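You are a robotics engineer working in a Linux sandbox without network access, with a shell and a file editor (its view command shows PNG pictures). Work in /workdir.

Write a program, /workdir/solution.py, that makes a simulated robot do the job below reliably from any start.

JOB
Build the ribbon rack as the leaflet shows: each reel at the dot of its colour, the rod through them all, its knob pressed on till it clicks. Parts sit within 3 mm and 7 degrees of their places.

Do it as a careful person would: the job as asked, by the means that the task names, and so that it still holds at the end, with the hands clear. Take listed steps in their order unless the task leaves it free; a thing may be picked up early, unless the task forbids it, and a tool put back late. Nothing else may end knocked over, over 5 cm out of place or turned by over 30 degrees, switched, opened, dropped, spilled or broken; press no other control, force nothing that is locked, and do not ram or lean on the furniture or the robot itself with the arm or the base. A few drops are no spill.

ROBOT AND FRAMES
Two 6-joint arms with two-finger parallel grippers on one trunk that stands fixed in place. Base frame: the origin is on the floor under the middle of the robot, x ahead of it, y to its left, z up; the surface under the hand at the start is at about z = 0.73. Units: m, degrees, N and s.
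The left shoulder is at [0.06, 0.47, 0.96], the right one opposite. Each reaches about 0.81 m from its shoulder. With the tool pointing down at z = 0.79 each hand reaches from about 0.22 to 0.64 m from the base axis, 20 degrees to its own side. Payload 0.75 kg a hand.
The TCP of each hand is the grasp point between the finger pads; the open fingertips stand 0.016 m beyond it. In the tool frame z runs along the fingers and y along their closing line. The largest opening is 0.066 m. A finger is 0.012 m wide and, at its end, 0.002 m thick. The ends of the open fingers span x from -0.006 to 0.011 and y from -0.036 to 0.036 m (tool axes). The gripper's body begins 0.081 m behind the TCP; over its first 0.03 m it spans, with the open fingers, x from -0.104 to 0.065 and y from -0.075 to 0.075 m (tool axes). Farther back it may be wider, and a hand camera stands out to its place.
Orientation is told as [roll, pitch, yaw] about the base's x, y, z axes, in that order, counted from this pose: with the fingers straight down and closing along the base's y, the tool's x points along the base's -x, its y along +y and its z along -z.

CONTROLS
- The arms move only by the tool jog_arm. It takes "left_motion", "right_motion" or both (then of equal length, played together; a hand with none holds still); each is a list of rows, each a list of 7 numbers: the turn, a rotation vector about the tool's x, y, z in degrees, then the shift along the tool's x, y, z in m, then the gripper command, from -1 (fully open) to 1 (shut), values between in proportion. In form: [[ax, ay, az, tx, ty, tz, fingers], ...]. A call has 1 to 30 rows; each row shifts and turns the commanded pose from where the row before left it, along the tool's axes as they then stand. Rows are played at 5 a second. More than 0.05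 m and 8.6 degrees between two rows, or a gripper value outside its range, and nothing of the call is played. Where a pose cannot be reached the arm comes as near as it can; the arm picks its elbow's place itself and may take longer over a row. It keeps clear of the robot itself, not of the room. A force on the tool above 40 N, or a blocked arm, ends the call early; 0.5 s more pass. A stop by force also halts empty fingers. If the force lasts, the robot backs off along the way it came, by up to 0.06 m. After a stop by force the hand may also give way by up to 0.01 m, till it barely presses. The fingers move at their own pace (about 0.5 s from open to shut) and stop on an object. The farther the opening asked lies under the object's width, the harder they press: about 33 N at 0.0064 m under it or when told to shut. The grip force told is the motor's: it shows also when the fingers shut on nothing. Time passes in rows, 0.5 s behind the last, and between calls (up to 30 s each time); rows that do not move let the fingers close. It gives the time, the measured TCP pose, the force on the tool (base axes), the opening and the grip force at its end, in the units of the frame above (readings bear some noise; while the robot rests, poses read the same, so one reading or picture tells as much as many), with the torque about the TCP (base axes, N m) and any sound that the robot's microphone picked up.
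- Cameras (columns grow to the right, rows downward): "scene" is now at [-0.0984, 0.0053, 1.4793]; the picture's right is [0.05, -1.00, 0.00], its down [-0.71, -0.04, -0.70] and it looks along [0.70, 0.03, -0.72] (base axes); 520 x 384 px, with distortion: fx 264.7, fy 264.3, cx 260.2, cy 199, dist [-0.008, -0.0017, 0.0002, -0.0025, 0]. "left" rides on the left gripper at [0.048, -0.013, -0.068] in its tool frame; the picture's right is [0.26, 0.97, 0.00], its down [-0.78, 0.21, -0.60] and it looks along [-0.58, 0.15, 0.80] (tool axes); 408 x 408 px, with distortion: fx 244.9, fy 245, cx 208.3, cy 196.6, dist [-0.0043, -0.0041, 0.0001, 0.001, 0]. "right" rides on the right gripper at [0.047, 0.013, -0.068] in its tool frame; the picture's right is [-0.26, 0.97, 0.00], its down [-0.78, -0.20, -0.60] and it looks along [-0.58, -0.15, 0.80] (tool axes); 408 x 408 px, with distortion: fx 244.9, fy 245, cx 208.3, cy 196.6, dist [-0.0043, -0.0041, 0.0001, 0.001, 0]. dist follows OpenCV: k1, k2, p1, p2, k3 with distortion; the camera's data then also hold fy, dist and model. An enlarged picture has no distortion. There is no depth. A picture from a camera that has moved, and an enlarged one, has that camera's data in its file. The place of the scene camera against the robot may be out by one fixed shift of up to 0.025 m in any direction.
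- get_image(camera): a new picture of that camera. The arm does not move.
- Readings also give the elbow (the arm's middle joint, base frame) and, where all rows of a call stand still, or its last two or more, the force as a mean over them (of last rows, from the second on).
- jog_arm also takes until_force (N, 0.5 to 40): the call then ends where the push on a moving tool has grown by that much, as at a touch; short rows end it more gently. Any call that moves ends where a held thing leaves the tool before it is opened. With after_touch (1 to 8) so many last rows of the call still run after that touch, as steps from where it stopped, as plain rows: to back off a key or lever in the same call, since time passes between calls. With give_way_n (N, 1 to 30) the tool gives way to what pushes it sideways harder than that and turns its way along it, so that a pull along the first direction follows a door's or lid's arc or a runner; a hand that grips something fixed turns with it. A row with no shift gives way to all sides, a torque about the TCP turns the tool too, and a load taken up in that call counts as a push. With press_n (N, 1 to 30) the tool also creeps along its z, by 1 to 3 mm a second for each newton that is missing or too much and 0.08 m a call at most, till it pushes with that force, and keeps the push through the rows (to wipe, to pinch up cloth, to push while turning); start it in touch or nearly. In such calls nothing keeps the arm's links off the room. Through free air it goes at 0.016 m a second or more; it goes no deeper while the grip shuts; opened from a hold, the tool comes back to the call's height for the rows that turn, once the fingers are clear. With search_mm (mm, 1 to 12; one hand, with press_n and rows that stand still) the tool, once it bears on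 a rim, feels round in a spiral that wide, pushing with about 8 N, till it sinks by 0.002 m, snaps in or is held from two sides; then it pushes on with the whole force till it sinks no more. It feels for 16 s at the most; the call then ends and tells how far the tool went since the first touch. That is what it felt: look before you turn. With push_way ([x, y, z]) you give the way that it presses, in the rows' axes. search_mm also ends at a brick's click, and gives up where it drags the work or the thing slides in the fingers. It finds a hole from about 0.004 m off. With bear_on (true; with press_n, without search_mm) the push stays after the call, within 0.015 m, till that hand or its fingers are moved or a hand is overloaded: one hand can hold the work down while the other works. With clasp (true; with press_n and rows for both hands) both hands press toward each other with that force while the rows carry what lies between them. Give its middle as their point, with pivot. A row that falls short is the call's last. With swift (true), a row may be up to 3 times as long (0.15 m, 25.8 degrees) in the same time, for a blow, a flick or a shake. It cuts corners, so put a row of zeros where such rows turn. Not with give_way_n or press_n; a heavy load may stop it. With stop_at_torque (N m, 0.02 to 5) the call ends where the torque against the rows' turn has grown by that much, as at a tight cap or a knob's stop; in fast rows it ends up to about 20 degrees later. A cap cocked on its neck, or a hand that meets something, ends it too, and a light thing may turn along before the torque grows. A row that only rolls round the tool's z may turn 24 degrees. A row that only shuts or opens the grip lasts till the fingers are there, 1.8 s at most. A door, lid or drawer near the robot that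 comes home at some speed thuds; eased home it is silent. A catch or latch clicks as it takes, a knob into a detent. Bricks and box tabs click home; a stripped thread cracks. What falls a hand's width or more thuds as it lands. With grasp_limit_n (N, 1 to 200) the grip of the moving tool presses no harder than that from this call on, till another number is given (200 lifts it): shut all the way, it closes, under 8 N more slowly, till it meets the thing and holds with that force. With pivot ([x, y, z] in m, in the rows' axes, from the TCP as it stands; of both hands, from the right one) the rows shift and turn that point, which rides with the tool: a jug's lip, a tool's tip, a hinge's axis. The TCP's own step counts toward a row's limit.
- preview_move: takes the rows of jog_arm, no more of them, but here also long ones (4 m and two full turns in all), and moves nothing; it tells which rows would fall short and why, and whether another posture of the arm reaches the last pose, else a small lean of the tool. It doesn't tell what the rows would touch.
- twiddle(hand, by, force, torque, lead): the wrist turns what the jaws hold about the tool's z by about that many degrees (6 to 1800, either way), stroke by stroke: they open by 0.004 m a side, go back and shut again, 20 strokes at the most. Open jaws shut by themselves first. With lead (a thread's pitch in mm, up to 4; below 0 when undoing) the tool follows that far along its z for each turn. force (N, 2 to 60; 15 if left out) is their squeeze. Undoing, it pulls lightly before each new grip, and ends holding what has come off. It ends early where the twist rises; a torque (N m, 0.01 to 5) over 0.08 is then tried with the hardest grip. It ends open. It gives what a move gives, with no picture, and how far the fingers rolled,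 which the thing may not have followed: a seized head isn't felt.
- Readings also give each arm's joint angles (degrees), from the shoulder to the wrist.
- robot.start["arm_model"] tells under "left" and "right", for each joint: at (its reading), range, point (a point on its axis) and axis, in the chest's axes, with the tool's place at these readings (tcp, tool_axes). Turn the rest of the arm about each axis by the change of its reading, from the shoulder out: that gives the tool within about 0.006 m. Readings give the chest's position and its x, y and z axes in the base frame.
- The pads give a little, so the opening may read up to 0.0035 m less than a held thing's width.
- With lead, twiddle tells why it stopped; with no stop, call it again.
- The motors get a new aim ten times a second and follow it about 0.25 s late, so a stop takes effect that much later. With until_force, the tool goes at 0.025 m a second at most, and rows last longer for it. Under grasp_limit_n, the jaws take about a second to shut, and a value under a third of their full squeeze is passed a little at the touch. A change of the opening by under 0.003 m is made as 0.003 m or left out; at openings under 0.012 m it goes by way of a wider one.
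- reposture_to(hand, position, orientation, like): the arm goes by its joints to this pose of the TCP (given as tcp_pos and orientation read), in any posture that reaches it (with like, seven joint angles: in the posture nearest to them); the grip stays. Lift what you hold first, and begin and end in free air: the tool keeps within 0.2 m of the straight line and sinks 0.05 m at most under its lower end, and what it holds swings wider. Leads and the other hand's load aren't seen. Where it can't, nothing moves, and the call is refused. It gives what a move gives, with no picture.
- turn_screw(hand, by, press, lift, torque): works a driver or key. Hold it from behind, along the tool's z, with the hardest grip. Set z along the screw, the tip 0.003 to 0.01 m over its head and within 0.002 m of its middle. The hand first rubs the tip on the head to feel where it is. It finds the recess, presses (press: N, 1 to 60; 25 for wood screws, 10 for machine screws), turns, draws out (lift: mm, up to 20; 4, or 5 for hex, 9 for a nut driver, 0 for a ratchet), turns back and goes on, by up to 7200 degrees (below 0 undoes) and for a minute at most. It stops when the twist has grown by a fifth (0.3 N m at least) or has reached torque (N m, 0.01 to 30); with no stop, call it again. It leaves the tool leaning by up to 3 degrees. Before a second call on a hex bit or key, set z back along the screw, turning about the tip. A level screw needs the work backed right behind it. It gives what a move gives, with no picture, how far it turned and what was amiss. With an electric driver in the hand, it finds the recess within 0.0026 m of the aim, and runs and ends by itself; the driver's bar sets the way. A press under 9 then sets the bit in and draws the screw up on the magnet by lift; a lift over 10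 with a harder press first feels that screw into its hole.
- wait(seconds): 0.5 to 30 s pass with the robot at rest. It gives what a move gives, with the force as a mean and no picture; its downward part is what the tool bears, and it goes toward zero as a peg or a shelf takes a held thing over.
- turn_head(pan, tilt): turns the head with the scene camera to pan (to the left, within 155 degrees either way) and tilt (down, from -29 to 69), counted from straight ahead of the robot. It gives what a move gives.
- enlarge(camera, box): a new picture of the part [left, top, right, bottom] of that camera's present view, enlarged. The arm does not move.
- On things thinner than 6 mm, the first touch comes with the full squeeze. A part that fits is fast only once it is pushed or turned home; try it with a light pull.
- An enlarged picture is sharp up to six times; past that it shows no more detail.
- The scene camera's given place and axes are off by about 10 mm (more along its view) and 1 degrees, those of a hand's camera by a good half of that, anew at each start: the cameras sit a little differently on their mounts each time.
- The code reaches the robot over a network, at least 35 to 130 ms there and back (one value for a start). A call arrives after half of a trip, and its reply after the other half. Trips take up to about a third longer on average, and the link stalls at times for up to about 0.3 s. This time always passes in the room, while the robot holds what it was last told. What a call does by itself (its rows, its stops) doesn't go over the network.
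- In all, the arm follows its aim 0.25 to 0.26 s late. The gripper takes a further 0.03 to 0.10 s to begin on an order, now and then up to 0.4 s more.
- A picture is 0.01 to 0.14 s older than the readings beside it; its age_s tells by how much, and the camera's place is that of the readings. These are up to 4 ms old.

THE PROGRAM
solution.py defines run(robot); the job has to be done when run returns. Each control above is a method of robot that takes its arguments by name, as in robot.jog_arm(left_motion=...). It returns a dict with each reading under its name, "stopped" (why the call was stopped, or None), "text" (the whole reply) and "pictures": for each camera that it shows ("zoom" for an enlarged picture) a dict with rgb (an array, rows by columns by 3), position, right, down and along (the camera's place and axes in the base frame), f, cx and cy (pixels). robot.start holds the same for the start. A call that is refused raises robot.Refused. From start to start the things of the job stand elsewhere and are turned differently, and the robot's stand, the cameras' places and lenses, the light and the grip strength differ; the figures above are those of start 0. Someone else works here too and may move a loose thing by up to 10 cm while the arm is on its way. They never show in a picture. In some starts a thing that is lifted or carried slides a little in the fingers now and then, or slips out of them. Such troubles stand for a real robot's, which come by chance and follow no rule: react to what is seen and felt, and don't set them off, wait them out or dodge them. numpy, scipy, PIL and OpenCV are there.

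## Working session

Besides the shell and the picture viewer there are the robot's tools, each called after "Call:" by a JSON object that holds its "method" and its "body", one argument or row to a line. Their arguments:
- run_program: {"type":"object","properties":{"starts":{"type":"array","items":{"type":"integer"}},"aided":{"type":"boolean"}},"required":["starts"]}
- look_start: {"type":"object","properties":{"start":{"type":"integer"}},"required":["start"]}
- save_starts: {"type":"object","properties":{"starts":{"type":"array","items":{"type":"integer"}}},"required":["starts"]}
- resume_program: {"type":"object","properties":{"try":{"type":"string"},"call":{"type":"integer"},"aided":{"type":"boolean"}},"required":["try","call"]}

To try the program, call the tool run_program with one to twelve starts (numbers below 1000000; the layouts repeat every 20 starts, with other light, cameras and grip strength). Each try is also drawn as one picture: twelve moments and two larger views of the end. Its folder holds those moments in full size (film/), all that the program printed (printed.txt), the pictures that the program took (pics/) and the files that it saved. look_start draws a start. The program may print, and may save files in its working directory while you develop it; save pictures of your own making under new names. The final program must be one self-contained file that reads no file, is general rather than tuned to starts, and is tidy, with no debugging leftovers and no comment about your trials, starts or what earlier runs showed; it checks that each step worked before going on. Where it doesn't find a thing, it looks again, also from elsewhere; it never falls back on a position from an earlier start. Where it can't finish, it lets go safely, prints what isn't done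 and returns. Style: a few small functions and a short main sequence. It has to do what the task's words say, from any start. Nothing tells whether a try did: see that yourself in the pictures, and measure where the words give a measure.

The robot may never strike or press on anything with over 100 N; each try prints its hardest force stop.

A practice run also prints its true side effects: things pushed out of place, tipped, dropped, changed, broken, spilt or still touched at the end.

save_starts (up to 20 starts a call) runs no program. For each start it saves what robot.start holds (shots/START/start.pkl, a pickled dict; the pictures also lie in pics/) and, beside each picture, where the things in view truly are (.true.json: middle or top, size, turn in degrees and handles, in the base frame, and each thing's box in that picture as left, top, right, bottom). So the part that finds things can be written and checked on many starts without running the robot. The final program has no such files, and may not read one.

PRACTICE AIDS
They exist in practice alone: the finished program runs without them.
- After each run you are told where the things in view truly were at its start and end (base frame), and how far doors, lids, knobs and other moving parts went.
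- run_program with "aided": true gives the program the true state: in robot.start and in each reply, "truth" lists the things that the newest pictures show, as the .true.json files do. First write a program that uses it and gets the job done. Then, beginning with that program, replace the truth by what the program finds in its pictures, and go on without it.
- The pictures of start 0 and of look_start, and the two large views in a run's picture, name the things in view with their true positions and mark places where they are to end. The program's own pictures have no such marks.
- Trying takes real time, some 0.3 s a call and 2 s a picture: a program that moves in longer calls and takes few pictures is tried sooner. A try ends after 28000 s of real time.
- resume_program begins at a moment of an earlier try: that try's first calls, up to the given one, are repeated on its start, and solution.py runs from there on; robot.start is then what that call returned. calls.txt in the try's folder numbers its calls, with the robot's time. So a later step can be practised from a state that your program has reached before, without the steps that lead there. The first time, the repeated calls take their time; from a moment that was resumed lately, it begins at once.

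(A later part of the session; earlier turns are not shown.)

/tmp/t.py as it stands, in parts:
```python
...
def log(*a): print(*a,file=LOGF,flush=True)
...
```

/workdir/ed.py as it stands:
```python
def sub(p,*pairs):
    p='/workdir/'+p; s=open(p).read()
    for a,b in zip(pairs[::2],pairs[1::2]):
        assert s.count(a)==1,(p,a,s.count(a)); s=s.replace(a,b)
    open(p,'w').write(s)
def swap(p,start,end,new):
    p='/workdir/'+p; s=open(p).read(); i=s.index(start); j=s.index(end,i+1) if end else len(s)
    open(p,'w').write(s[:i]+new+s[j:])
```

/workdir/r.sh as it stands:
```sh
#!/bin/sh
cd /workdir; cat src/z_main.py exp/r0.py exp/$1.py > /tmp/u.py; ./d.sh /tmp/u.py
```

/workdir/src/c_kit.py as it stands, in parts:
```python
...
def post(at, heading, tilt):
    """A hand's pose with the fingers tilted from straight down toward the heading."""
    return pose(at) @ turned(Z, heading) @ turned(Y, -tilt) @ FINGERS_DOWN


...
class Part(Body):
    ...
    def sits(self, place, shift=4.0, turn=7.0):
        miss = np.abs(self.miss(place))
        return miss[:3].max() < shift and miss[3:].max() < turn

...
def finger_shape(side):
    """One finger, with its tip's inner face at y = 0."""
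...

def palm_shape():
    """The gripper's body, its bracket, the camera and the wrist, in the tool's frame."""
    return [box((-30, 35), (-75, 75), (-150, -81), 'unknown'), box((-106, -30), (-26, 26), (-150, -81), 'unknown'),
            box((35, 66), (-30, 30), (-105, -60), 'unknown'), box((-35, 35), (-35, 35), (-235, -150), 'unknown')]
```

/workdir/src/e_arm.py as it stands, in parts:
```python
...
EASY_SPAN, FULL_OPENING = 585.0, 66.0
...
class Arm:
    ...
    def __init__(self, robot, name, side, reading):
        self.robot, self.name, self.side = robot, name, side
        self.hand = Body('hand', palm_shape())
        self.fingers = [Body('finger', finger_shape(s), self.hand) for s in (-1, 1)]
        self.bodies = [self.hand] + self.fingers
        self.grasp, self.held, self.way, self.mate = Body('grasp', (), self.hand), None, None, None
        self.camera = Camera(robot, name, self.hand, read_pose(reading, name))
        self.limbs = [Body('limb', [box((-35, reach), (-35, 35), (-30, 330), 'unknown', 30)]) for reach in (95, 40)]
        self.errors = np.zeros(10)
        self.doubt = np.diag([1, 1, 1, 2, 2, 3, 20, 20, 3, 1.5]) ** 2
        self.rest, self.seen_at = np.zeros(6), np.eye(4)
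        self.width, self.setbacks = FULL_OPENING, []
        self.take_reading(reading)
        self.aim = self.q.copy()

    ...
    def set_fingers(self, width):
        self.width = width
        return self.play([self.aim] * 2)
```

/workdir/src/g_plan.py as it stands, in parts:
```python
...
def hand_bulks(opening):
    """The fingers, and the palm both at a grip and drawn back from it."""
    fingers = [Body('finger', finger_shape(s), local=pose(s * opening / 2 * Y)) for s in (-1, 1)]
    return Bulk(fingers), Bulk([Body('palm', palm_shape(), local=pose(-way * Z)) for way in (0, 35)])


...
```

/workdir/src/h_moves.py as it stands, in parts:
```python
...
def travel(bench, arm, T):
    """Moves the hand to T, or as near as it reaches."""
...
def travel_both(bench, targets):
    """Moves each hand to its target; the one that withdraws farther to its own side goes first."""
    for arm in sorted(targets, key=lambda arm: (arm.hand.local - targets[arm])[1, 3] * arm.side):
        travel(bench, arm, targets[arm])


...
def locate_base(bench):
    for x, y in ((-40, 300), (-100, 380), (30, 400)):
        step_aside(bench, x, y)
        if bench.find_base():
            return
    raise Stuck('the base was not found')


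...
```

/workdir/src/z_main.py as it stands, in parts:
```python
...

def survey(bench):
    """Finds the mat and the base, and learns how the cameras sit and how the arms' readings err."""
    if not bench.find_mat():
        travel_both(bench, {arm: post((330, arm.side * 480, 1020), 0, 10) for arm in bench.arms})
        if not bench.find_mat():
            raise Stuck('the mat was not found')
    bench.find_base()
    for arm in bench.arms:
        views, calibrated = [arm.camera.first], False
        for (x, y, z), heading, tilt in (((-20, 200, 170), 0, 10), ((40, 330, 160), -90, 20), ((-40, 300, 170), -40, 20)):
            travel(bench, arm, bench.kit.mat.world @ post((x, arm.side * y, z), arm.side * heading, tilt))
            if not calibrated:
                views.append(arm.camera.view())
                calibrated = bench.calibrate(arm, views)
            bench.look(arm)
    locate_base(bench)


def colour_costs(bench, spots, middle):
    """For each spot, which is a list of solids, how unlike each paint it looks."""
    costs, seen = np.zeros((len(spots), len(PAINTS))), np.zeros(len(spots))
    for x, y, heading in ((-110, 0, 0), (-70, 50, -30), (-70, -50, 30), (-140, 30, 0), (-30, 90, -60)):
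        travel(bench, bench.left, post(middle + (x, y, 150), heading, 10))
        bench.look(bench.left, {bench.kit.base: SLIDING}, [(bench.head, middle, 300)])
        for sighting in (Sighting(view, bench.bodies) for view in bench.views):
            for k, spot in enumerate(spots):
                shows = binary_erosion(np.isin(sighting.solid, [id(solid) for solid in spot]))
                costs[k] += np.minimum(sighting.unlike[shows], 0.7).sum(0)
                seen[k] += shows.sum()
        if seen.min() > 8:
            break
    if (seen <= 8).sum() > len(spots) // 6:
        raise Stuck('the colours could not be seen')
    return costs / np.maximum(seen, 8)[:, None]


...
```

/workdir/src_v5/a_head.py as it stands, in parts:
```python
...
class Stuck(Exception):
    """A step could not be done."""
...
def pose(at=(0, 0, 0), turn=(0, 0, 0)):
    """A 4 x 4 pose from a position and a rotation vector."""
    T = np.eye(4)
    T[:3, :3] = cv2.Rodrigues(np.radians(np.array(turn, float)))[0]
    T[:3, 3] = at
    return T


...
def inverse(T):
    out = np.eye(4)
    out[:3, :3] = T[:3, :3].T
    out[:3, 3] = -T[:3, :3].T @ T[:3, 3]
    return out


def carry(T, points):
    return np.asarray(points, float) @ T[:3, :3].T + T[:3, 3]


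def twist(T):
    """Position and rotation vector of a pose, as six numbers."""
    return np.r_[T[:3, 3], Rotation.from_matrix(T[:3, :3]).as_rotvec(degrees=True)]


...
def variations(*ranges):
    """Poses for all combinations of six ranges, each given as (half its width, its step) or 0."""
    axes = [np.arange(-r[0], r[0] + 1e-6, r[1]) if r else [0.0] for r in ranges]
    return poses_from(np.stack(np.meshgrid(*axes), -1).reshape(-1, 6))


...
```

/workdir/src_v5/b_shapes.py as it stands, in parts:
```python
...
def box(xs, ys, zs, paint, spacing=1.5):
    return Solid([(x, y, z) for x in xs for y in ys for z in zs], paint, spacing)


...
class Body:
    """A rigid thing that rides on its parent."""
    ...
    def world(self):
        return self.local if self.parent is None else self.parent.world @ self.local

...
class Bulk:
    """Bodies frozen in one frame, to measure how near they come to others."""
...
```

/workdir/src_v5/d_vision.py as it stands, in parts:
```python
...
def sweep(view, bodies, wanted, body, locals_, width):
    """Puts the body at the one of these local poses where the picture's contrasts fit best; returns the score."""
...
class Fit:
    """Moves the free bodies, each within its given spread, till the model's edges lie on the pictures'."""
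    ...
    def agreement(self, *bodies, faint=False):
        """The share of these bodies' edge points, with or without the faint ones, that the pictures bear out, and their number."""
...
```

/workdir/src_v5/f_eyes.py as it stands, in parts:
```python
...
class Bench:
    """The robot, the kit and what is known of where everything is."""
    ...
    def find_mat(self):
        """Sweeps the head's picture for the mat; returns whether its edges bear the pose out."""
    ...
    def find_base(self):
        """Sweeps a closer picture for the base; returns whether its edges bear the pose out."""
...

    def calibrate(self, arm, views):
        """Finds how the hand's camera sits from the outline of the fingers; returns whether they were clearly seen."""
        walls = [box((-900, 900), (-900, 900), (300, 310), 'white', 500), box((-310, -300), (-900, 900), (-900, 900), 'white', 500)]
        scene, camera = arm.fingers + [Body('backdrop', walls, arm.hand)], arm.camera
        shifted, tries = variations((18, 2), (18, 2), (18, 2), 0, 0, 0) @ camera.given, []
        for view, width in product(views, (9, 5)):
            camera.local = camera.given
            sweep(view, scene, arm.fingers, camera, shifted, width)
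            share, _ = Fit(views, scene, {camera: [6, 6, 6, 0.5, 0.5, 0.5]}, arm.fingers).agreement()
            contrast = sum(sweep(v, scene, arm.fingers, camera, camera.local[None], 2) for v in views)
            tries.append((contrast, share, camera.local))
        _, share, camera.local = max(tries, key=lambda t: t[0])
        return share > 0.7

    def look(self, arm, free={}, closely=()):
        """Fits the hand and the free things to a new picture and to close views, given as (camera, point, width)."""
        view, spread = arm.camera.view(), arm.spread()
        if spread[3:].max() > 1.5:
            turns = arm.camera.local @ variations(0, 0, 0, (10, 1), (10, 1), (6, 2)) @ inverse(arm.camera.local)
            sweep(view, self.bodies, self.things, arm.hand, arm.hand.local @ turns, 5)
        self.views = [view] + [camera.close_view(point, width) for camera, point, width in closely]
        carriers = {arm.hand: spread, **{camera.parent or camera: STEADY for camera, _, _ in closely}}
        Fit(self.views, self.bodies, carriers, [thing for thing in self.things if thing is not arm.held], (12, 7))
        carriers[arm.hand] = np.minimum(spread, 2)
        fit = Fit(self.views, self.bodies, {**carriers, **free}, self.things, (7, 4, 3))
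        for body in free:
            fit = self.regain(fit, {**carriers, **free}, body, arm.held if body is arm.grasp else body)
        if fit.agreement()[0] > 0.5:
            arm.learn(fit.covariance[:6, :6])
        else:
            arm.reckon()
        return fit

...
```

View /workdir/pics/m1.png

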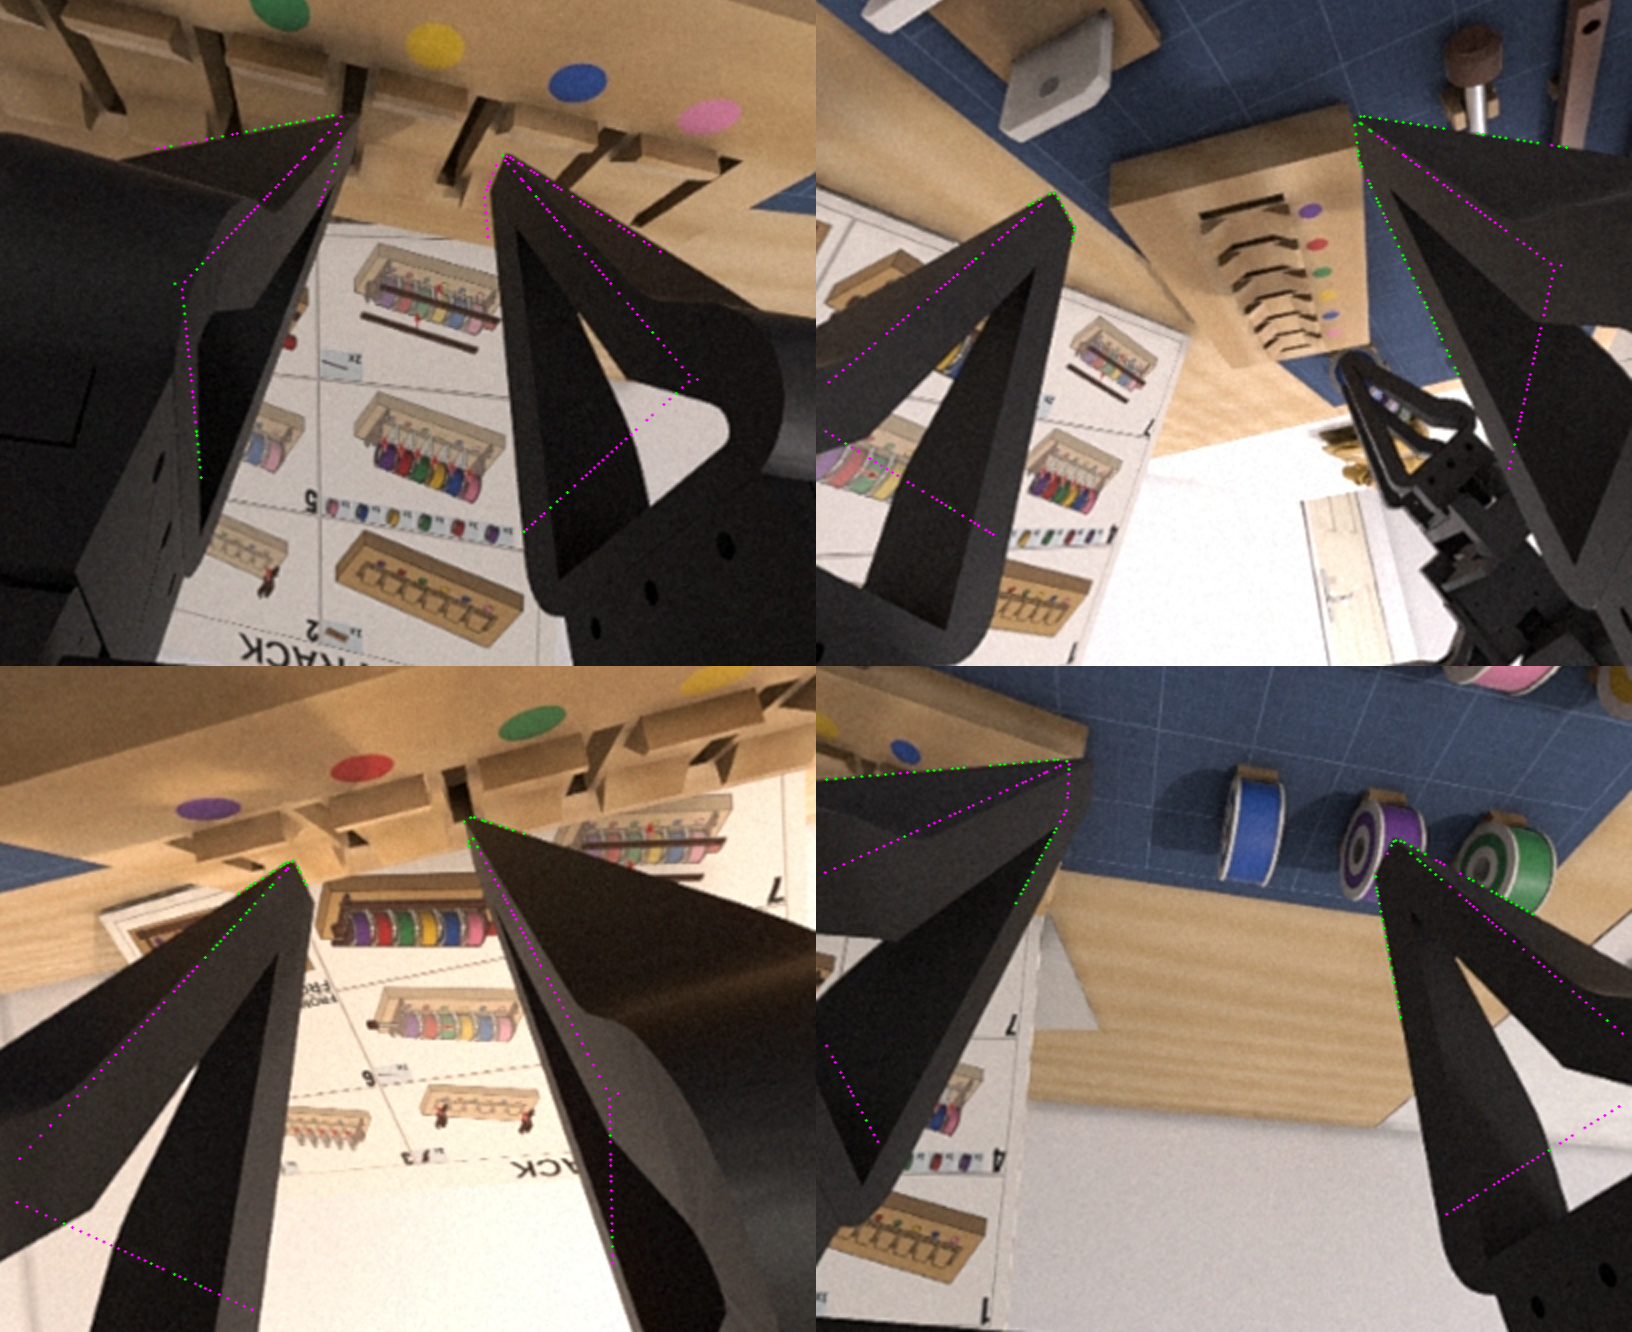

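```bash
cd /workdir
python3 - <<'EOF'
from ed import *
swap('src/f_eyes.py','    def calibrate(','    def look(','''    def calibrate(self, arm, shots):
        """Finds how the hand's camera sits from (view, fingers) pairs; returns whether the last two bear it out."""
        walls = [box((-900, 900), (-900, 900), (300, 310), 'white', 500), box((-310, -300), (-900, 900), (-900, 900), 'white', 500)]
        backdrop, camera = [Body('backdrop', walls, arm.hand)], arm.camera
        shifted, tries = variations((18, 2), (18, 2), (18, 2), 0, 0, 0) @ camera.given, []
        for (view, fingers), width in product(shots, (9, 5)):
            camera.local = camera.given
            sweep(view, fingers + backdrop, fingers, camera, shifted, width)
            Fit([view], fingers + backdrop, {camera: [6, 6, 6, 0.5, 0.5, 0.5]}, fingers)
            tries.append((sum(sweep(v, f + backdrop, f, camera, camera.local[None], 2) for v, f in shots), camera.local))
        camera.local = max(tries, key=lambda t: t[0])[1]
        return all(Fit([v], f + backdrop, {camera: np.zeros(6)}, f, (3,)).agreement()[0] > 0.8 for v, f in shots[-2:])

''')
sub('src/c_kit.py','''def palm_shape():''','''def finger_pair(opening, hand=None):
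    return [Body('finger', finger_shape(side), hand, pose(side * opening / 2 * Y)) for side in (-1, 1)]


def palm_shape():''')
sub('src/e_arm.py',"self.fingers = [Body('finger', finger_shape(s), self.hand) for s in (-1, 1)]","self.fingers = finger_pair(FULL_OPENING, self.hand)")
sub('src/g_plan.py','''    fingers = [Body('finger', finger_shape(s), local=pose(s * opening / 2 * Y)) for s in (-1, 1)]
    return Bulk(fingers), Bulk(''','''    return Bulk(finger_pair(opening)), Bulk(''')
swap('src/z_main.py','def survey(','def colour_costs','''def calibrate(bench, arm):
    """Shows the hand's camera the fingers, at two openings and before various backgrounds, till it is known how it sits."""
    shots = []
    for heading, tilt in (0, 35), (-30, 20), (10, 55), (-60, 35):
        travel(bench, arm, bench.kit.mat.world @ post((-20, arm.side * 200, 170), arm.side * heading, tilt))
        for width in 28, FULL_OPENING:
            arm.set_fingers(width)
            shots.append((arm.camera.view(), finger_pair(arm.opening, arm.hand)))
        if bench.calibrate(arm, shots):
            return


def survey(bench):
    """Finds the mat and the base, and learns how the cameras sit and how the arms' readings err."""
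    if not bench.find_mat():
        travel_both(bench, {arm: post((330, arm.side * 480, 1020), 0, 10) for arm in bench.arms})
        if not bench.find_mat():
            raise Stuck('the mat was not found')
    bench.find_base()
    for arm in bench.arms:
        calibrate(bench, arm)
        for (x, y, z), heading, tilt in ((-20, 200, 170), 0, 10), ((40, 330, 160), -90, 20), ((-40, 300, 170), -40, 20):
            travel(bench, arm, bench.kit.mat.world @ post((x, arm.side * y, z), arm.side * heading, tilt))
            bench.look(arm)
    locate_base(bench)


''')
EOF
cat > exp/r8.py <<'EOF'
def run(robot):
    bench=Bench(robot); survey(bench)
    for arm in bench.arms:
        walls = [box((-900, 900), (-900, 900), (300, 310), 'white', 500), box((-310, -300), (-900, 900), (-900, 900), 'white', 500)]
        back=[Body('backdrop', walls, arm.hand)]; L=arm.camera.local; s='CHECK %s off %s'%(arm.name,twist(inverse(arm.camera.given)@L))
        travel(bench,arm,bench.kit.mat.world@post((0,arm.side*170,150),0,45))
        for w in (14,45,66):
            arm.set_fingers(w); v=arm.camera.view(); f=arm.fingers
            a=Fit([v],f+back,{arm.camera:np.zeros(6)},f,(3,)).agreement()
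            Fit([v],f+back,{arm.camera:[6,6,6,.5,.5,.5]},f,(4,3))
            tip=carry(L@inverse(arm.camera.local),(2.8,0,16))-(2.8,0,16); arm.camera.local=L
            s+=' | %d: %.2f/%d tip %s'%(w,*a,tip)
        log(s)
EOF
./r.sh r8
```

```text
(no output)
```

Call:
{"method": "run_program", "body": {
  "starts": [52,55,0,1,2,3,4,5,6,7,8,9]
}}

```text
start 52: the program ran to its end; ended at 60 s after 43 calls; force stops 0; side effects: none; picture: runs/039_start52/film.png
truly, at the start (base frame, m): ribbon rack base middle [0.504, 0.026, 0.759], turned -103.0 degrees; rack end middle [0.339, -0.226, 0.766], turned -91.0 degrees; rack end middle [0.338, -0.316, 0.766], turned -91.0 degrees; rack divider middle [0.505, -0.179, 0.766], turned -91.0 degrees; rack divider middle [0.505, -0.227, 0.766], turned -91.0 degrees; rack divider middle [0.504, -0.275, 0.766], turned -91.0 degrees; rack divider middle [0.503, -0.323, 0.766], turned -91.0 degrees; rack divider middle [0.502, -0.371, 0.766], turned -91.0 degrees; ribbon reel middle [0.378, 0.329, 0.767], turned -1.0 degrees; ribbon reel middle [0.501, 0.252, 0.767], turned -1.0 degrees; ribbon reel middle [0.379, 0.403, 0.767], turned -1.0 degrees; ribbon reel middle [0.504, 0.401, 0.767], turned -1.0 degrees; ribbon reel middle [0.376, 0.254, 0.767], turned -1.0 degrees; ribbon reel middle [0.503, 0.327, 0.767], turned -1.0 degrees; reel rod middle [0.362, 0.023, 0.755], turned 179.0 degrees; guide rail middle [0.316, 0.024, 0.75], turned -91.0 degrees
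truly, at the end (base frame, m): ribbon rack base middle [0.504, 0.026, 0.759], turned -103.0 degrees; rack end middle [0.339, -0.226, 0.766], turned -91.0 degrees; rack end middle [0.338, -0.316, 0.766], turned -91.0 degrees; rack divider middle [0.505, -0.179, 0.766], turned -91.0 degrees; rack divider middle [0.505, -0.227, 0.766], turned -91.0 degrees; rack divider middle [0.504, -0.275, 0.766], turned -91.0 degrees; rack divider middle [0.503, -0.323, 0.766], turned -91.0 degrees; rack divider middle [0.502, -0.371, 0.766], turned -91.0 degrees; ribbon reel middle [0.378, 0.329, 0.767], turned -1.0 degrees; ribbon reel middle [0.501, 0.252, 0.767], turned -1.0 degrees; ribbon reel middle [0.379, 0.403, 0.767], turned -1.0 degrees; ribbon reel middle [0.504, 0.401, 0.767], turned -1.0 degrees; ribbon reel middle [0.376, 0.254, 0.767], turned -1.0 degrees; ribbon reel middle [0.503, 0.327, 0.767], turned -1.0 degrees; reel rod middle [0.362, 0.023, 0.755], turned 179.0 degrees; guide rail middle [0.316, 0.024, 0.75], turned -91.0 degrees

start 55: the program ran to its end; ended at 60 s after 43 calls; force stops 0; side effects: none; picture: runs/039_start55/film.png
truly, at the start (base frame, m): ribbon rack base middle [0.553, -0.004, 0.759], turned -87.0 degrees; rack end middle [0.403, -0.303, 0.766], turned -89.0 degrees; rack end middle [0.404, -0.393, 0.766], turned -89.0 degrees; rack divider middle [0.568, -0.251, 0.766], turned -89.0 degrees; rack divider middle [0.568, -0.299, 0.766], turned -89.0 degrees; rack divider middle [0.569, -0.347, 0.766], turned -89.0 degrees; rack divider middle [0.569, -0.395, 0.766], turned -89.0 degrees; rack divider middle [0.57, -0.443, 0.766], turned -89.0 degrees; ribbon reel middle [0.426, 0.252, 0.767], turned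 1.0 degrees; ribbon reel middle [0.552, 0.179, 0.767], turned 1.0 degrees; ribbon reel middle [0.425, 0.327, 0.767], turned 1.0 degrees; ribbon reel middle [0.55, 0.328, 0.767], turned 1.0 degrees; ribbon reel middle [0.427, 0.177, 0.767], turned 1.0 degrees; ribbon reel middle [0.551, 0.253, 0.767], turned 1.0 degrees; reel rod middle [0.419, -0.054, 0.755], turned -179.0 degrees; guide rail middle [0.372, -0.054, 0.75], turned -89.0 degrees
truly, at the end (base frame, m): ribbon rack base middle [0.553, -0.004, 0.759], turned -87.0 degrees; rack end middle [0.403, -0.303, 0.766], turned -89.0 degrees; rack end middle [0.404, -0.393, 0.766], turned -89.0 degrees; rack divider middle [0.568, -0.251, 0.766], turned -89.0 degrees; rack divider middle [0.568, -0.299, 0.766], turned -89.0 degrees; rack divider middle [0.569, -0.347, 0.766], turned -89.0 degrees; rack divider middle [0.569, -0.395, 0.766], turned -89.0 degrees; rack divider middle [0.57, -0.443, 0.766], turned -89.0 degrees; ribbon reel middle [0.426, 0.252, 0.767], turned 1.0 degrees; ribbon reel middle [0.552, 0.179, 0.767], turned 1.0 degrees; ribbon reel middle [0.425, 0.327, 0.767], turned 1.0 degrees; ribbon reel middle [0.55, 0.328, 0.767], turned 1.0 degrees; ribbon reel middle [0.427, 0.177, 0.767], turned 1.0 degrees; ribbon reel middle [0.551, 0.253, 0.767], turned 1.0 degrees; reel rod middle [0.419, -0.054, 0.755], turned -179.0 degrees; guide rail middle [0.372, -0.054, 0.75], turned -89.0 degrees

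start 0: the program ran to its end; ended at 56 s after 43 calls; force stops 0; side effects: none; picture: runs/039_start0/film.png
truly, at the start (base frame, m): ribbon rack base middle [0.581, 0.029, 0.759], turned -94.0 degrees; rack end middle [0.402, -0.253, 0.766], turned -90.0 degrees; rack end middle [0.401, -0.343, 0.766], turned -90.0 degrees; rack divider middle [0.567, -0.204, 0.766], turned -90.0 degrees; rack divider middle [0.567, -0.252, 0.766], turned -90.0 degrees; rack divider middle [0.566, -0.3, 0.766], turned -90.0 degrees; rack divider middle [0.566, -0.348, 0.766], turned -90.0 degrees; rack divider middle [0.566, -0.396, 0.766], turned -90.0 degrees; ribbon reel middle [0.435, 0.302, 0.767], turned 0.0 degrees; ribbon reel middle [0.56, 0.226, 0.767], turned 0.0 degrees; ribbon reel middle [0.436, 0.377, 0.767], turned 0.0 degrees; ribbon reel middle [0.561, 0.376, 0.767], turned 0.0 degrees; ribbon reel middle [0.435, 0.227, 0.767], turned 0.0 degrees; ribbon reel middle [0.56, 0.301, 0.767], turned 0.0 degrees; reel rod middle [0.423, -0.004, 0.755], turned 180.0 degrees; guide rail middle [0.376, -0.003, 0.75], turned -90.0 degrees
truly, at the end (base frame, m): ribbon rack base middle [0.581, 0.029, 0.759], turned -94.0 degrees; rack end middle [0.402, -0.253, 0.766], turned -90.0 degrees; rack end middle [0.401, -0.343, 0.766], turned -90.0 degrees; rack divider middle [0.567, -0.204, 0.766], turned -90.0 degrees; rack divider middle [0.567, -0.252, 0.766], turned -90.0 degrees; rack divider middle [0.566, -0.3, 0.766], turned -90.0 degrees; rack divider middle [0.566, -0.348, 0.766], turned -90.0 degrees; rack divider middle [0.566, -0.396, 0.766], turned -90.0 degrees; ribbon reel middle [0.435, 0.302, 0.767], turned 0.0 degrees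; ribbon reel middle [0.56, 0.226, 0.767], turned 0.0 degrees; ribbon reel middle [0.436, 0.377, 0.767], turned 0.0 degrees; ribbon reel middle [0.561, 0.376, 0.767], turned 0.0 degrees; ribbon reel middle [0.435, 0.227, 0.767], turned 0.0 degrees; ribbon reel middle [0.56, 0.301, 0.767], turned 0.0 degrees; reel rod middle [0.423, -0.004, 0.755], turned 180.0 degrees; guide rail middle [0.376, -0.003, 0.75], turned -90.0 degrees

start 1: the program ran to its end; ended at 60 s after 43 calls; force stops 0; side effects: none; picture: runs/039_start1/film.png
truly, at the start (base frame, m): ribbon rack base middle [0.501, 0.017, 0.759], turned 76.0 degrees; rack end middle [0.346, -0.265, 0.766], turned -90.0 degrees; rack end middle [0.346, -0.355, 0.766], turned -90.0 degrees; rack divider middle [0.511, -0.214, 0.766], turned -90.0 degrees; rack divider middle [0.511, -0.262, 0.766], turned -90.0 degrees; rack divider middle [0.511, -0.31, 0.766], turned -90.0 degrees; rack divider middle [0.511, -0.358, 0.766], turned -90.0 degrees; rack divider middle [0.511, -0.406, 0.766], turned -90.0 degrees; ribbon reel middle [0.373, 0.291, 0.767], turned 0.0 degrees; ribbon reel middle [0.498, 0.216, 0.767], turned 0.0 degrees; ribbon reel middle [0.372, 0.366, 0.767], turned 0.0 degrees; ribbon reel middle [0.497, 0.366, 0.767], turned 0.0 degrees; ribbon reel middle [0.373, 0.216, 0.767], turned 0.0 degrees; ribbon reel middle [0.498, 0.291, 0.767], turned 0.0 degrees; reel rod middle [0.364, -0.015, 0.755], turned -180.0 degrees; guide rail middle [0.317, -0.015, 0.75], turned -90.0 degrees
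truly, at the end (base frame, m): ribbon rack base middle [0.501, 0.017, 0.759], turned 76.0 degrees; rack end middle [0.346, -0.265, 0.766], turned -90.0 degrees; rack end middle [0.346, -0.355, 0.766], turned -90.0 degrees; rack divider middle [0.511, -0.214, 0.766], turned -90.0 degrees; rack divider middle [0.511, -0.262, 0.766], turned -90.0 degrees; rack divider middle [0.511, -0.31, 0.766], turned -90.0 degrees; rack divider middle [0.511, -0.358, 0.766], turned -90.0 degrees; rack divider middle [0.511, -0.406, 0.766], turned -90.0 degrees; ribbon reel middle [0.373, 0.291, 0.767], turned 0.0 degrees; ribbon reel middle [0.498, 0.216, 0.767], turned 0.0 degrees; ribbon reel middle [0.372, 0.366, 0.767], turned 0.0 degrees; ribbon reel middle [0.497, 0.366, 0.767], turned 0.0 degrees; ribbon reel middle [0.373, 0.216, 0.767], turned 0.0 degrees; ribbon reel middle [0.498, 0.291, 0.767], turned 0.0 degrees; reel rod middle [0.364, -0.015, 0.755], turned -180.0 degrees; guide rail middle [0.317, -0.015, 0.75], turned -90.0 degrees

start 2: the program ran to its end; ended at 57 s after 43 calls; force stops 0; side effects: none; picture: runs/039_start2/film.png
truly, at the start (base frame, m): ribbon rack base middle [0.479, -0.001, 0.759], turned -89.0 degrees; rack end middle [0.359, -0.253, 0.766], turned -89.0 degrees; rack end middle [0.361, -0.343, 0.766], turned -89.0 degrees; rack divider middle [0.523, -0.2, 0.766], turned -89.0 degrees; rack divider middle [0.524, -0.248, 0.766], turned -89.0 degrees; rack divider middle [0.525, -0.296, 0.766], turned -89.0 degrees; rack divider middle [0.526, -0.344, 0.766], turned -89.0 degrees; rack divider middle [0.527, -0.392, 0.766], turned -89.0 degrees; ribbon reel middle [0.377, 0.302, 0.767], turned 1.0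 degrees; ribbon reel middle [0.504, 0.23, 0.767], turned 1.0 degrees; ribbon reel middle [0.376, 0.377, 0.767], turned 1.0 degrees; ribbon reel middle [0.501, 0.38, 0.767], turned 1.0 degrees; ribbon reel middle [0.379, 0.227, 0.767], turned 1.0 degrees; ribbon reel middle [0.502, 0.305, 0.767], turned 1.0 degrees; reel rod middle [0.373, -0.004, 0.755], turned -179.0 degrees; guide rail middle [0.326, -0.004, 0.75], turned -89.0 degrees
truly, at the end (base frame, m): ribbon rack base middle [0.479, -0.001, 0.759], turned -89.0 degrees; rack end middle [0.359, -0.253, 0.766], turned -89.0 degrees; rack end middle [0.361, -0.343, 0.766], turned -89.0 degrees; rack divider middle [0.523, -0.2, 0.766], turned -89.0 degrees; rack divider middle [0.524, -0.248, 0.766], turned -89.0 degrees; rack divider middle [0.525, -0.296, 0.766], turned -89.0 degrees; rack divider middle [0.526, -0.344, 0.766], turned -89.0 degrees; rack divider middle [0.527, -0.392, 0.766], turned -89.0 degrees; ribbon reel middle [0.377, 0.302, 0.767], turned 1.0 degrees; ribbon reel middle [0.504, 0.23, 0.767], turned 1.0 degrees; ribbon reel middle [0.376, 0.377, 0.767], turned 1.0 degrees; ribbon reel middle [0.501, 0.38, 0.767], turned 1.0 degrees; ribbon reel middle [0.379, 0.227, 0.767], turned 1.0 degrees; ribbon reel middle [0.502, 0.305, 0.767], turned 1.0 degrees; reel rod middle [0.373, -0.004, 0.755], turned -179.0 degrees; guide rail middle [0.326, -0.004, 0.75], turned -89.0 degrees

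start 3: the program ran to its end; ended at 56 s after 43 calls; force stops 0; side effects: none; picture: runs/039_start3/film.png
truly, at the start (base frame, m): ribbon rack base middle [0.547, -0.148, 0.759], turned 88.0 degrees; rack end middle [0.392, -0.369, 0.766], turned -90.0 degrees; rack end middle [0.392, -0.459, 0.766], turned -90.0 degrees; rack divider middle [0.557, -0.319, 0.766], turned -90.0 degrees; rack divider middle [0.557, -0.367, 0.766], turned -90.0 degrees; rack divider middle [0.557, -0.415, 0.766], turned -90.0 degrees; rack divider middle [0.557, -0.463, 0.766], turned -90.0 degrees; rack divider middle [0.557, -0.511, 0.766], turned -90.0 degrees; ribbon reel middle [0.422, 0.186, 0.767], turned 0.0 degrees; ribbon reel middle [0.547, 0.111, 0.767], turned 0.0 degrees; ribbon reel middle [0.422, 0.261, 0.767], turned 0.0 degrees; ribbon reel middle [0.547, 0.261, 0.767], turned 0.0 degrees; ribbon reel middle [0.422, 0.111, 0.767], turned 0.0 degrees; ribbon reel middle [0.547, 0.186, 0.767], turned 0.0 degrees; reel rod middle [0.411, -0.12, 0.755], turned 180.0 degrees; guide rail middle [0.364, -0.119, 0.75], turned -90.0 degrees
truly, at the end (base frame, m): ribbon rack base middle [0.547, -0.148, 0.759], turned 88.0 degrees; rack end middle [0.392, -0.369, 0.766], turned -90.0 degrees; rack end middle [0.392, -0.459, 0.766], turned -90.0 degrees; rack divider middle [0.557, -0.319, 0.766], turned -90.0 degrees; rack divider middle [0.557, -0.367, 0.766], turned -90.0 degrees; rack divider middle [0.557, -0.415, 0.766], turned -90.0 degrees; rack divider middle [0.557, -0.463, 0.766], turned -90.0 degrees; rack divider middle [0.557, -0.511, 0.766], turned -90.0 degrees; ribbon reel middle [0.422, 0.186, 0.767], turned 0.0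 degrees; ribbon reel middle [0.547, 0.111, 0.767], turned 0.0 degrees; ribbon reel middle [0.422, 0.261, 0.767], turned 0.0 degrees; ribbon reel middle [0.547, 0.261, 0.767], turned 0.0 degrees; ribbon reel middle [0.422, 0.111, 0.767], turned 0.0 degrees; ribbon reel middle [0.547, 0.186, 0.767], turned 0.0 degrees; reel rod middle [0.411, -0.12, 0.755], turned 180.0 degrees; guide rail middle [0.364, -0.119, 0.75], turned -90.0 degrees

start 4: the program ran to its end; ended at 61 s after 43 calls; force stops 0; side effects: none; picture: runs/039_start4/film.png
truly, at the start (base frame, m): ribbon rack base middle [0.443, 0.025, 0.759], turned -99.0 degrees; rack end middle [0.31, -0.247, 0.766], turned -90.0 degrees; rack end middle [0.31, -0.337, 0.766], turned -90.0 degrees; rack divider middle [0.475, -0.198, 0.766], turned -90.0 degrees; rack divider middle [0.475, -0.246, 0.766], turned -90.0 degrees; rack divider middle [0.475, -0.294, 0.766], turned -90.0 degrees; rack divider middle [0.475, -0.342, 0.766], turned -90.0 degrees; rack divider middle [0.474, -0.39, 0.766], turned -90.0 degrees; ribbon reel middle [0.342, 0.308, 0.767], turned 0.0 degrees; ribbon reel middle [0.467, 0.233, 0.767], turned 0.0 degrees; ribbon reel middle [0.343, 0.383, 0.767], turned 0.0 degrees; ribbon reel middle [0.467, 0.383, 0.767], turned 0.0 degrees; ribbon reel middle [0.342, 0.233, 0.767], turned 0.0 degrees; ribbon reel middle [0.467, 0.308, 0.767], turned 0.0 degrees; reel rod middle [0.33, 0.002, 0.755], turned 180.0 degrees; guide rail middle [0.283, 0.003, 0.75], turned -90.0 degrees
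truly, at the end (base frame, m): ribbon rack base middle [0.443, 0.025, 0.759], turned -99.0 degrees; rack end middle [0.31, -0.247, 0.766], turned -90.0 degrees; rack end middle [0.31, -0.337, 0.766], turned -90.0 degrees; rack divider middle [0.475, -0.198, 0.766], turned -90.0 degrees; rack divider middle [0.475, -0.246, 0.766], turned -90.0 degrees; rack divider middle [0.475, -0.294, 0.766], turned -90.0 degrees; rack divider middle [0.475, -0.342, 0.766], turned -90.0 degrees; rack divider middle [0.474, -0.39, 0.766], turned -90.0 degrees; ribbon reel middle [0.342, 0.308, 0.767], turned 0.0 degrees; ribbon reel middle [0.467, 0.233, 0.767], turned 0.0 degrees; ribbon reel middle [0.343, 0.383, 0.767], turned 0.0 degrees; ribbon reel middle [0.467, 0.383, 0.767], turned 0.0 degrees; ribbon reel middle [0.342, 0.233, 0.767], turned 0.0 degrees; ribbon reel middle [0.467, 0.308, 0.767], turned 0.0 degrees; reel rod middle [0.33, 0.002, 0.755], turned 180.0 degrees; guide rail middle [0.283, 0.003, 0.75], turned -90.0 degrees

start 5: the program ran to its end; ended at 59 s after 43 calls; force stops 0; side effects: none; picture: runs/039_start5/film.png
truly, at the start (base frame, m): ribbon rack base middle [0.524, 0.048, 0.759], turned -94.0 degrees; rack end middle [0.361, -0.269, 0.766], turned -88.0 degrees; rack end middle [0.364, -0.359, 0.766], turned -88.0 degrees; rack divider middle [0.524, -0.213, 0.766], turned -88.0 degrees; rack divider middle [0.525, -0.261, 0.766], turned -88.0 degrees; rack divider middle [0.527, -0.309, 0.766], turned -88.0 degrees; rack divider middle [0.529, -0.357, 0.766], turned -88.0 degrees; rack divider middle [0.531, -0.405, 0.766], turned -88.0 degrees; ribbon reel middle [0.37, 0.287, 0.767], turned 2.0 degrees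; ribbon reel middle [0.497, 0.217, 0.767], turned 2.0 degrees; ribbon reel middle [0.367, 0.362, 0.767], turned 2.0 degrees; ribbon reel middle [0.492, 0.367, 0.767], turned 2.0 degrees; ribbon reel middle [0.372, 0.212, 0.767], turned 2.0 degrees; ribbon reel middle [0.495, 0.292, 0.767], turned 2.0 degrees; reel rod middle [0.371, -0.019, 0.755], turned -178.0 degrees; guide rail middle [0.324, -0.02, 0.75], turned -88.0 degrees
truly, at the end (base frame, m): ribbon rack base middle [0.524, 0.048, 0.759], turned -94.0 degrees; rack end middle [0.361, -0.269, 0.766], turned -88.0 degrees; rack end middle [0.364, -0.359, 0.766], turned -88.0 degrees; rack divider middle [0.524, -0.213, 0.766], turned -88.0 degrees; rack divider middle [0.525, -0.261, 0.766], turned -88.0 degrees; rack divider middle [0.527, -0.309, 0.766], turned -88.0 degrees; rack divider middle [0.529, -0.357, 0.766], turned -88.0 degrees; rack divider middle [0.531, -0.405, 0.766], turned -88.0 degrees; ribbon reel middle [0.37, 0.287, 0.767], turned 2.0 degrees; ribbon reel middle [0.497, 0.217, 0.767], turned 2.0 degrees; ribbon reel middle [0.367, 0.362, 0.767], turned 2.0 degrees; ribbon reel middle [0.492, 0.367, 0.767], turned 2.0 degrees; ribbon reel middle [0.372, 0.212, 0.767], turned 2.0 degrees; ribbon reel middle [0.495, 0.292, 0.767], turned 2.0 degrees; reel rod middle [0.371, -0.019, 0.755], turned -178.0 degrees; guide rail middle [0.324, -0.02, 0.75], turned -88.0 degrees

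start 6: the program ran to its end; ended at 57 s after 43 calls; force stops 0; side effects: none; picture: runs/039_start6/film.png
truly, at the start (base frame, m): ribbon rack base middle [0.488, -0.016, 0.759], turned -87.0 degrees; rack end middle [0.351, -0.306, 0.766], turned -91.0 degrees; rack end middle [0.349, -0.396, 0.766], turned -91.0 degrees; rack divider middle [0.517, -0.259, 0.766], turned -91.0 degrees; rack divider middle [0.516, -0.307, 0.766], turned -91.0 degrees; rack divider middle [0.515, -0.355, 0.766], turned -91.0 degrees; rack divider middle [0.514, -0.403, 0.766], turned -91.0 degrees; rack divider middle [0.513, -0.451, 0.766], turned -91.0 degrees; ribbon reel middle [0.39, 0.249, 0.767], turned -1.0 degrees; ribbon reel middle [0.513, 0.172, 0.767], turned -1.0 degrees; ribbon reel middle [0.391, 0.324, 0.767], turned -1.0 degrees; ribbon reel middle [0.516, 0.322, 0.767], turned -1.0 degrees; ribbon reel middle [0.388, 0.174, 0.767], turned -1.0 degrees; ribbon reel middle [0.515, 0.247, 0.767], turned -1.0 degrees; reel rod middle [0.374, -0.057, 0.755], turned 179.0 degrees; guide rail middle [0.327, -0.055, 0.75], turned -91.0 degrees
truly, at the end (base frame, m): ribbon rack base middle [0.488, -0.016, 0.759], turned -87.0 degrees; rack end middle [0.351, -0.306, 0.766], turned -91.0 degrees; rack end middle [0.349, -0.396, 0.766], turned -91.0 degrees; rack divider middle [0.517, -0.259, 0.766], turned -91.0 degrees; rack divider middle [0.516, -0.307, 0.766], turned -91.0 degrees; rack divider middle [0.515, -0.355, 0.766], turned -91.0 degrees; rack divider middle [0.514, -0.403, 0.766], turned -91.0 degrees; rack divider middle [0.513, -0.451, 0.766], turned -91.0 degrees; ribbon reel middle [0.39, 0.249, 0.767], turned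 -1.0 degrees; ribbon reel middle [0.513, 0.172, 0.767], turned -1.0 degrees; ribbon reel middle [0.391, 0.324, 0.767], turned -1.0 degrees; ribbon reel middle [0.516, 0.322, 0.767], turned -1.0 degrees; ribbon reel middle [0.388, 0.174, 0.767], turned -1.0 degrees; ribbon reel middle [0.515, 0.247, 0.767], turned -1.0 degrees; reel rod middle [0.374, -0.057, 0.755], turned 179.0 degrees; guide rail middle [0.327, -0.055, 0.75], turned -91.0 degrees

start 7: the program ran to its end; ended at 59 s after 43 calls; force stops 0; side effects: none; picture: runs/039_start7/film.png
truly, at the start (base frame, m): ribbon rack base middle [0.479, -0.061, 0.759], turned -90.0 degrees; rack end middle [0.353, -0.31, 0.766], turned -90.0 degrees; rack end middle [0.353, -0.4, 0.766], turned -90.0 degrees; rack divider middle [0.518, -0.261, 0.766], turned -90.0 degrees; rack divider middle [0.518, -0.309, 0.766], turned -90.0 degrees; rack divider middle [0.518, -0.357, 0.766], turned -90.0 degrees; rack divider middle [0.518, -0.405, 0.766], turned -90.0 degrees; rack divider middle [0.518, -0.453, 0.766], turned -90.0 degrees; ribbon reel middle [0.384, 0.245, 0.767], turned 0.0 degrees; ribbon reel middle [0.508, 0.169, 0.767], turned 0.0 degrees; ribbon reel middle [0.384, 0.32, 0.767], turned 0.0 degrees; ribbon reel middle [0.509, 0.319, 0.767], turned 0.0 degrees; ribbon reel middle [0.383, 0.17, 0.767], turned 0.0 degrees; ribbon reel middle [0.509, 0.244, 0.767], turned 0.0 degrees; reel rod middle [0.373, -0.061, 0.755], turned 180.0 degrees; guide rail middle [0.326, -0.06, 0.75], turned -90.0 degrees
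truly, at the end (base frame, m): ribbon rack base middle [0.479, -0.061, 0.759], turned -90.0 degrees; rack end middle [0.353, -0.31, 0.766], turned -90.0 degrees; rack end middle [0.353, -0.4, 0.766], turned -90.0 degrees; rack divider middle [0.518, -0.261, 0.766], turned -90.0 degrees; rack divider middle [0.518, -0.309, 0.766], turned -90.0 degrees; rack divider middle [0.518, -0.357, 0.766], turned -90.0 degrees; rack divider middle [0.518, -0.405, 0.766], turned -90.0 degrees; rack divider middle [0.518, -0.453, 0.766], turned -90.0 degrees; ribbon reel middle [0.384, 0.245, 0.767], turned 0.0 degrees; ribbon reel middle [0.508, 0.169, 0.767], turned 0.0 degrees; ribbon reel middle [0.384, 0.32, 0.767], turned 0.0 degrees; ribbon reel middle [0.509, 0.319, 0.767], turned 0.0 degrees; ribbon reel middle [0.383, 0.17, 0.767], turned 0.0 degrees; ribbon reel middle [0.509, 0.244, 0.767], turned 0.0 degrees; reel rod middle [0.373, -0.061, 0.755], turned 180.0 degrees; guide rail middle [0.326, -0.06, 0.75], turned -90.0 degrees

start 8: the program ran to its end; ended at 60 s after 43 calls; force stops 0; side effects: none; picture: runs/039_start8/film.png
truly, at the start (base frame, m): ribbon rack base middle [0.53, -0.01, 0.759], turned -90.0 degrees; rack end middle [0.405, -0.26, 0.766], turned -90.0 degrees; rack end middle [0.405, -0.35, 0.766], turned -90.0 degrees; rack divider middle [0.57, -0.21, 0.766], turned -90.0 degrees; rack divider middle [0.57, -0.258, 0.766], turned -90.0 degrees; rack divider middle [0.57, -0.306, 0.766], turned -90.0 degrees; rack divider middle [0.57, -0.354, 0.766], turned -90.0 degrees; rack divider middle [0.57, -0.402, 0.766], turned -90.0 degrees; ribbon reel middle [0.434, 0.295, 0.767], turned 0.0 degrees; ribbon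 reel middle [0.559, 0.22, 0.767], turned 0.0 degrees; ribbon reel middle [0.434, 0.37, 0.767], turned 0.0 degrees; ribbon reel middle [0.559, 0.37, 0.767], turned 0.0 degrees; ribbon reel middle [0.434, 0.22, 0.767], turned 0.0 degrees; ribbon reel middle [0.559, 0.295, 0.767], turned 0.0 degrees; reel rod middle [0.424, -0.011, 0.755], turned -180.0 degrees; guide rail middle [0.377, -0.01, 0.75], turned -90.0 degrees
truly, at the end (base frame, m): ribbon rack base middle [0.53, -0.01, 0.759], turned -90.0 degrees; rack end middle [0.405, -0.26, 0.766], turned -90.0 degrees; rack end middle [0.405, -0.35, 0.766], turned -90.0 degrees; rack divider middle [0.57, -0.21, 0.766], turned -90.0 degrees; rack divider middle [0.57, -0.258, 0.766], turned -90.0 degrees; rack divider middle [0.57, -0.306, 0.766], turned -90.0 degrees; rack divider middle [0.57, -0.354, 0.766], turned -90.0 degrees; rack divider middle [0.57, -0.402, 0.766], turned -90.0 degrees; ribbon reel middle [0.434, 0.295, 0.767], turned 0.0 degrees; ribbon reel middle [0.559, 0.22, 0.767], turned 0.0 degrees; ribbon reel middle [0.434, 0.37, 0.767], turned 0.0 degrees; ribbon reel middle [0.559, 0.37, 0.767], turned 0.0 degrees; ribbon reel middle [0.434, 0.22, 0.767], turned 0.0 degrees; ribbon reel middle [0.559, 0.295, 0.767], turned 0.0 degrees; reel rod middle [0.424, -0.011, 0.755], turned -180.0 degrees; guide rail middle [0.377, -0.01, 0.75], turned -90.0 degrees

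start 9: the program ran to its end; ended at 58 s after 43 calls; force stops 0; side effects: none; picture: runs/039_start9/film.png
truly, at the start (base frame, m): ribbon rack base middle [0.542, 0.099, 0.759], turned -74.0 degrees; rack end middle [0.408, -0.196, 0.766], turned -88.0 degrees; rack end middle [0.411, -0.285, 0.766], turned -88.0 degrees; rack divider middle [0.572, -0.141, 0.766], turned -88.0 degrees; rack divider middle [0.573, -0.189, 0.766], turned -88.0 degrees; rack divider middle [0.574, -0.237, 0.766], turned -88.0 degrees; rack divider middle [0.576, -0.285, 0.766], turned -88.0 degrees; rack divider middle [0.577, -0.333, 0.766], turned -88.0 degrees; ribbon reel middle [0.421, 0.36, 0.767], turned 2.0 degrees; ribbon reel middle [0.548, 0.289, 0.767], turned 2.0 degrees; ribbon reel middle [0.419, 0.435, 0.767], turned 2.0 degrees; ribbon reel middle [0.544, 0.439, 0.767], turned 2.0 degrees; ribbon reel middle [0.424, 0.285, 0.767], turned 2.0 degrees; ribbon reel middle [0.546, 0.364, 0.767], turned 2.0 degrees; reel rod middle [0.42, 0.054, 0.755], turned -178.0 degrees; guide rail middle [0.373, 0.054, 0.75], turned -88.0 degrees
truly, at the end (base frame, m): ribbon rack base middle [0.542, 0.099, 0.759], turned -74.0 degrees; rack end middle [0.408, -0.196, 0.766], turned -88.0 degrees; rack end middle [0.411, -0.285, 0.766], turned -88.0 degrees; rack divider middle [0.572, -0.141, 0.766], turned -88.0 degrees; rack divider middle [0.573, -0.189, 0.766], turned -88.0 degrees; rack divider middle [0.574, -0.237, 0.766], turned -88.0 degrees; rack divider middle [0.576, -0.285, 0.766], turned -88.0 degrees; rack divider middle [0.577, -0.333, 0.766], turned -88.0 degrees; ribbon reel middle [0.421, 0.36, 0.767], turned 2.0 degrees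; ribbon reel middle [0.548, 0.289, 0.767], turned 2.0 degrees; ribbon reel middle [0.419, 0.435, 0.767], turned 2.0 degrees; ribbon reel middle [0.544, 0.439, 0.767], turned 2.0 degrees; ribbon reel middle [0.424, 0.285, 0.767], turned 2.0 degrees; ribbon reel middle [0.546, 0.364, 0.767], turned 2.0 degrees; reel rod middle [0.42, 0.054, 0.755], turned -178.0 degrees; guide rail middle [0.373, 0.054, 0.75], turned -88.0 degrees
```

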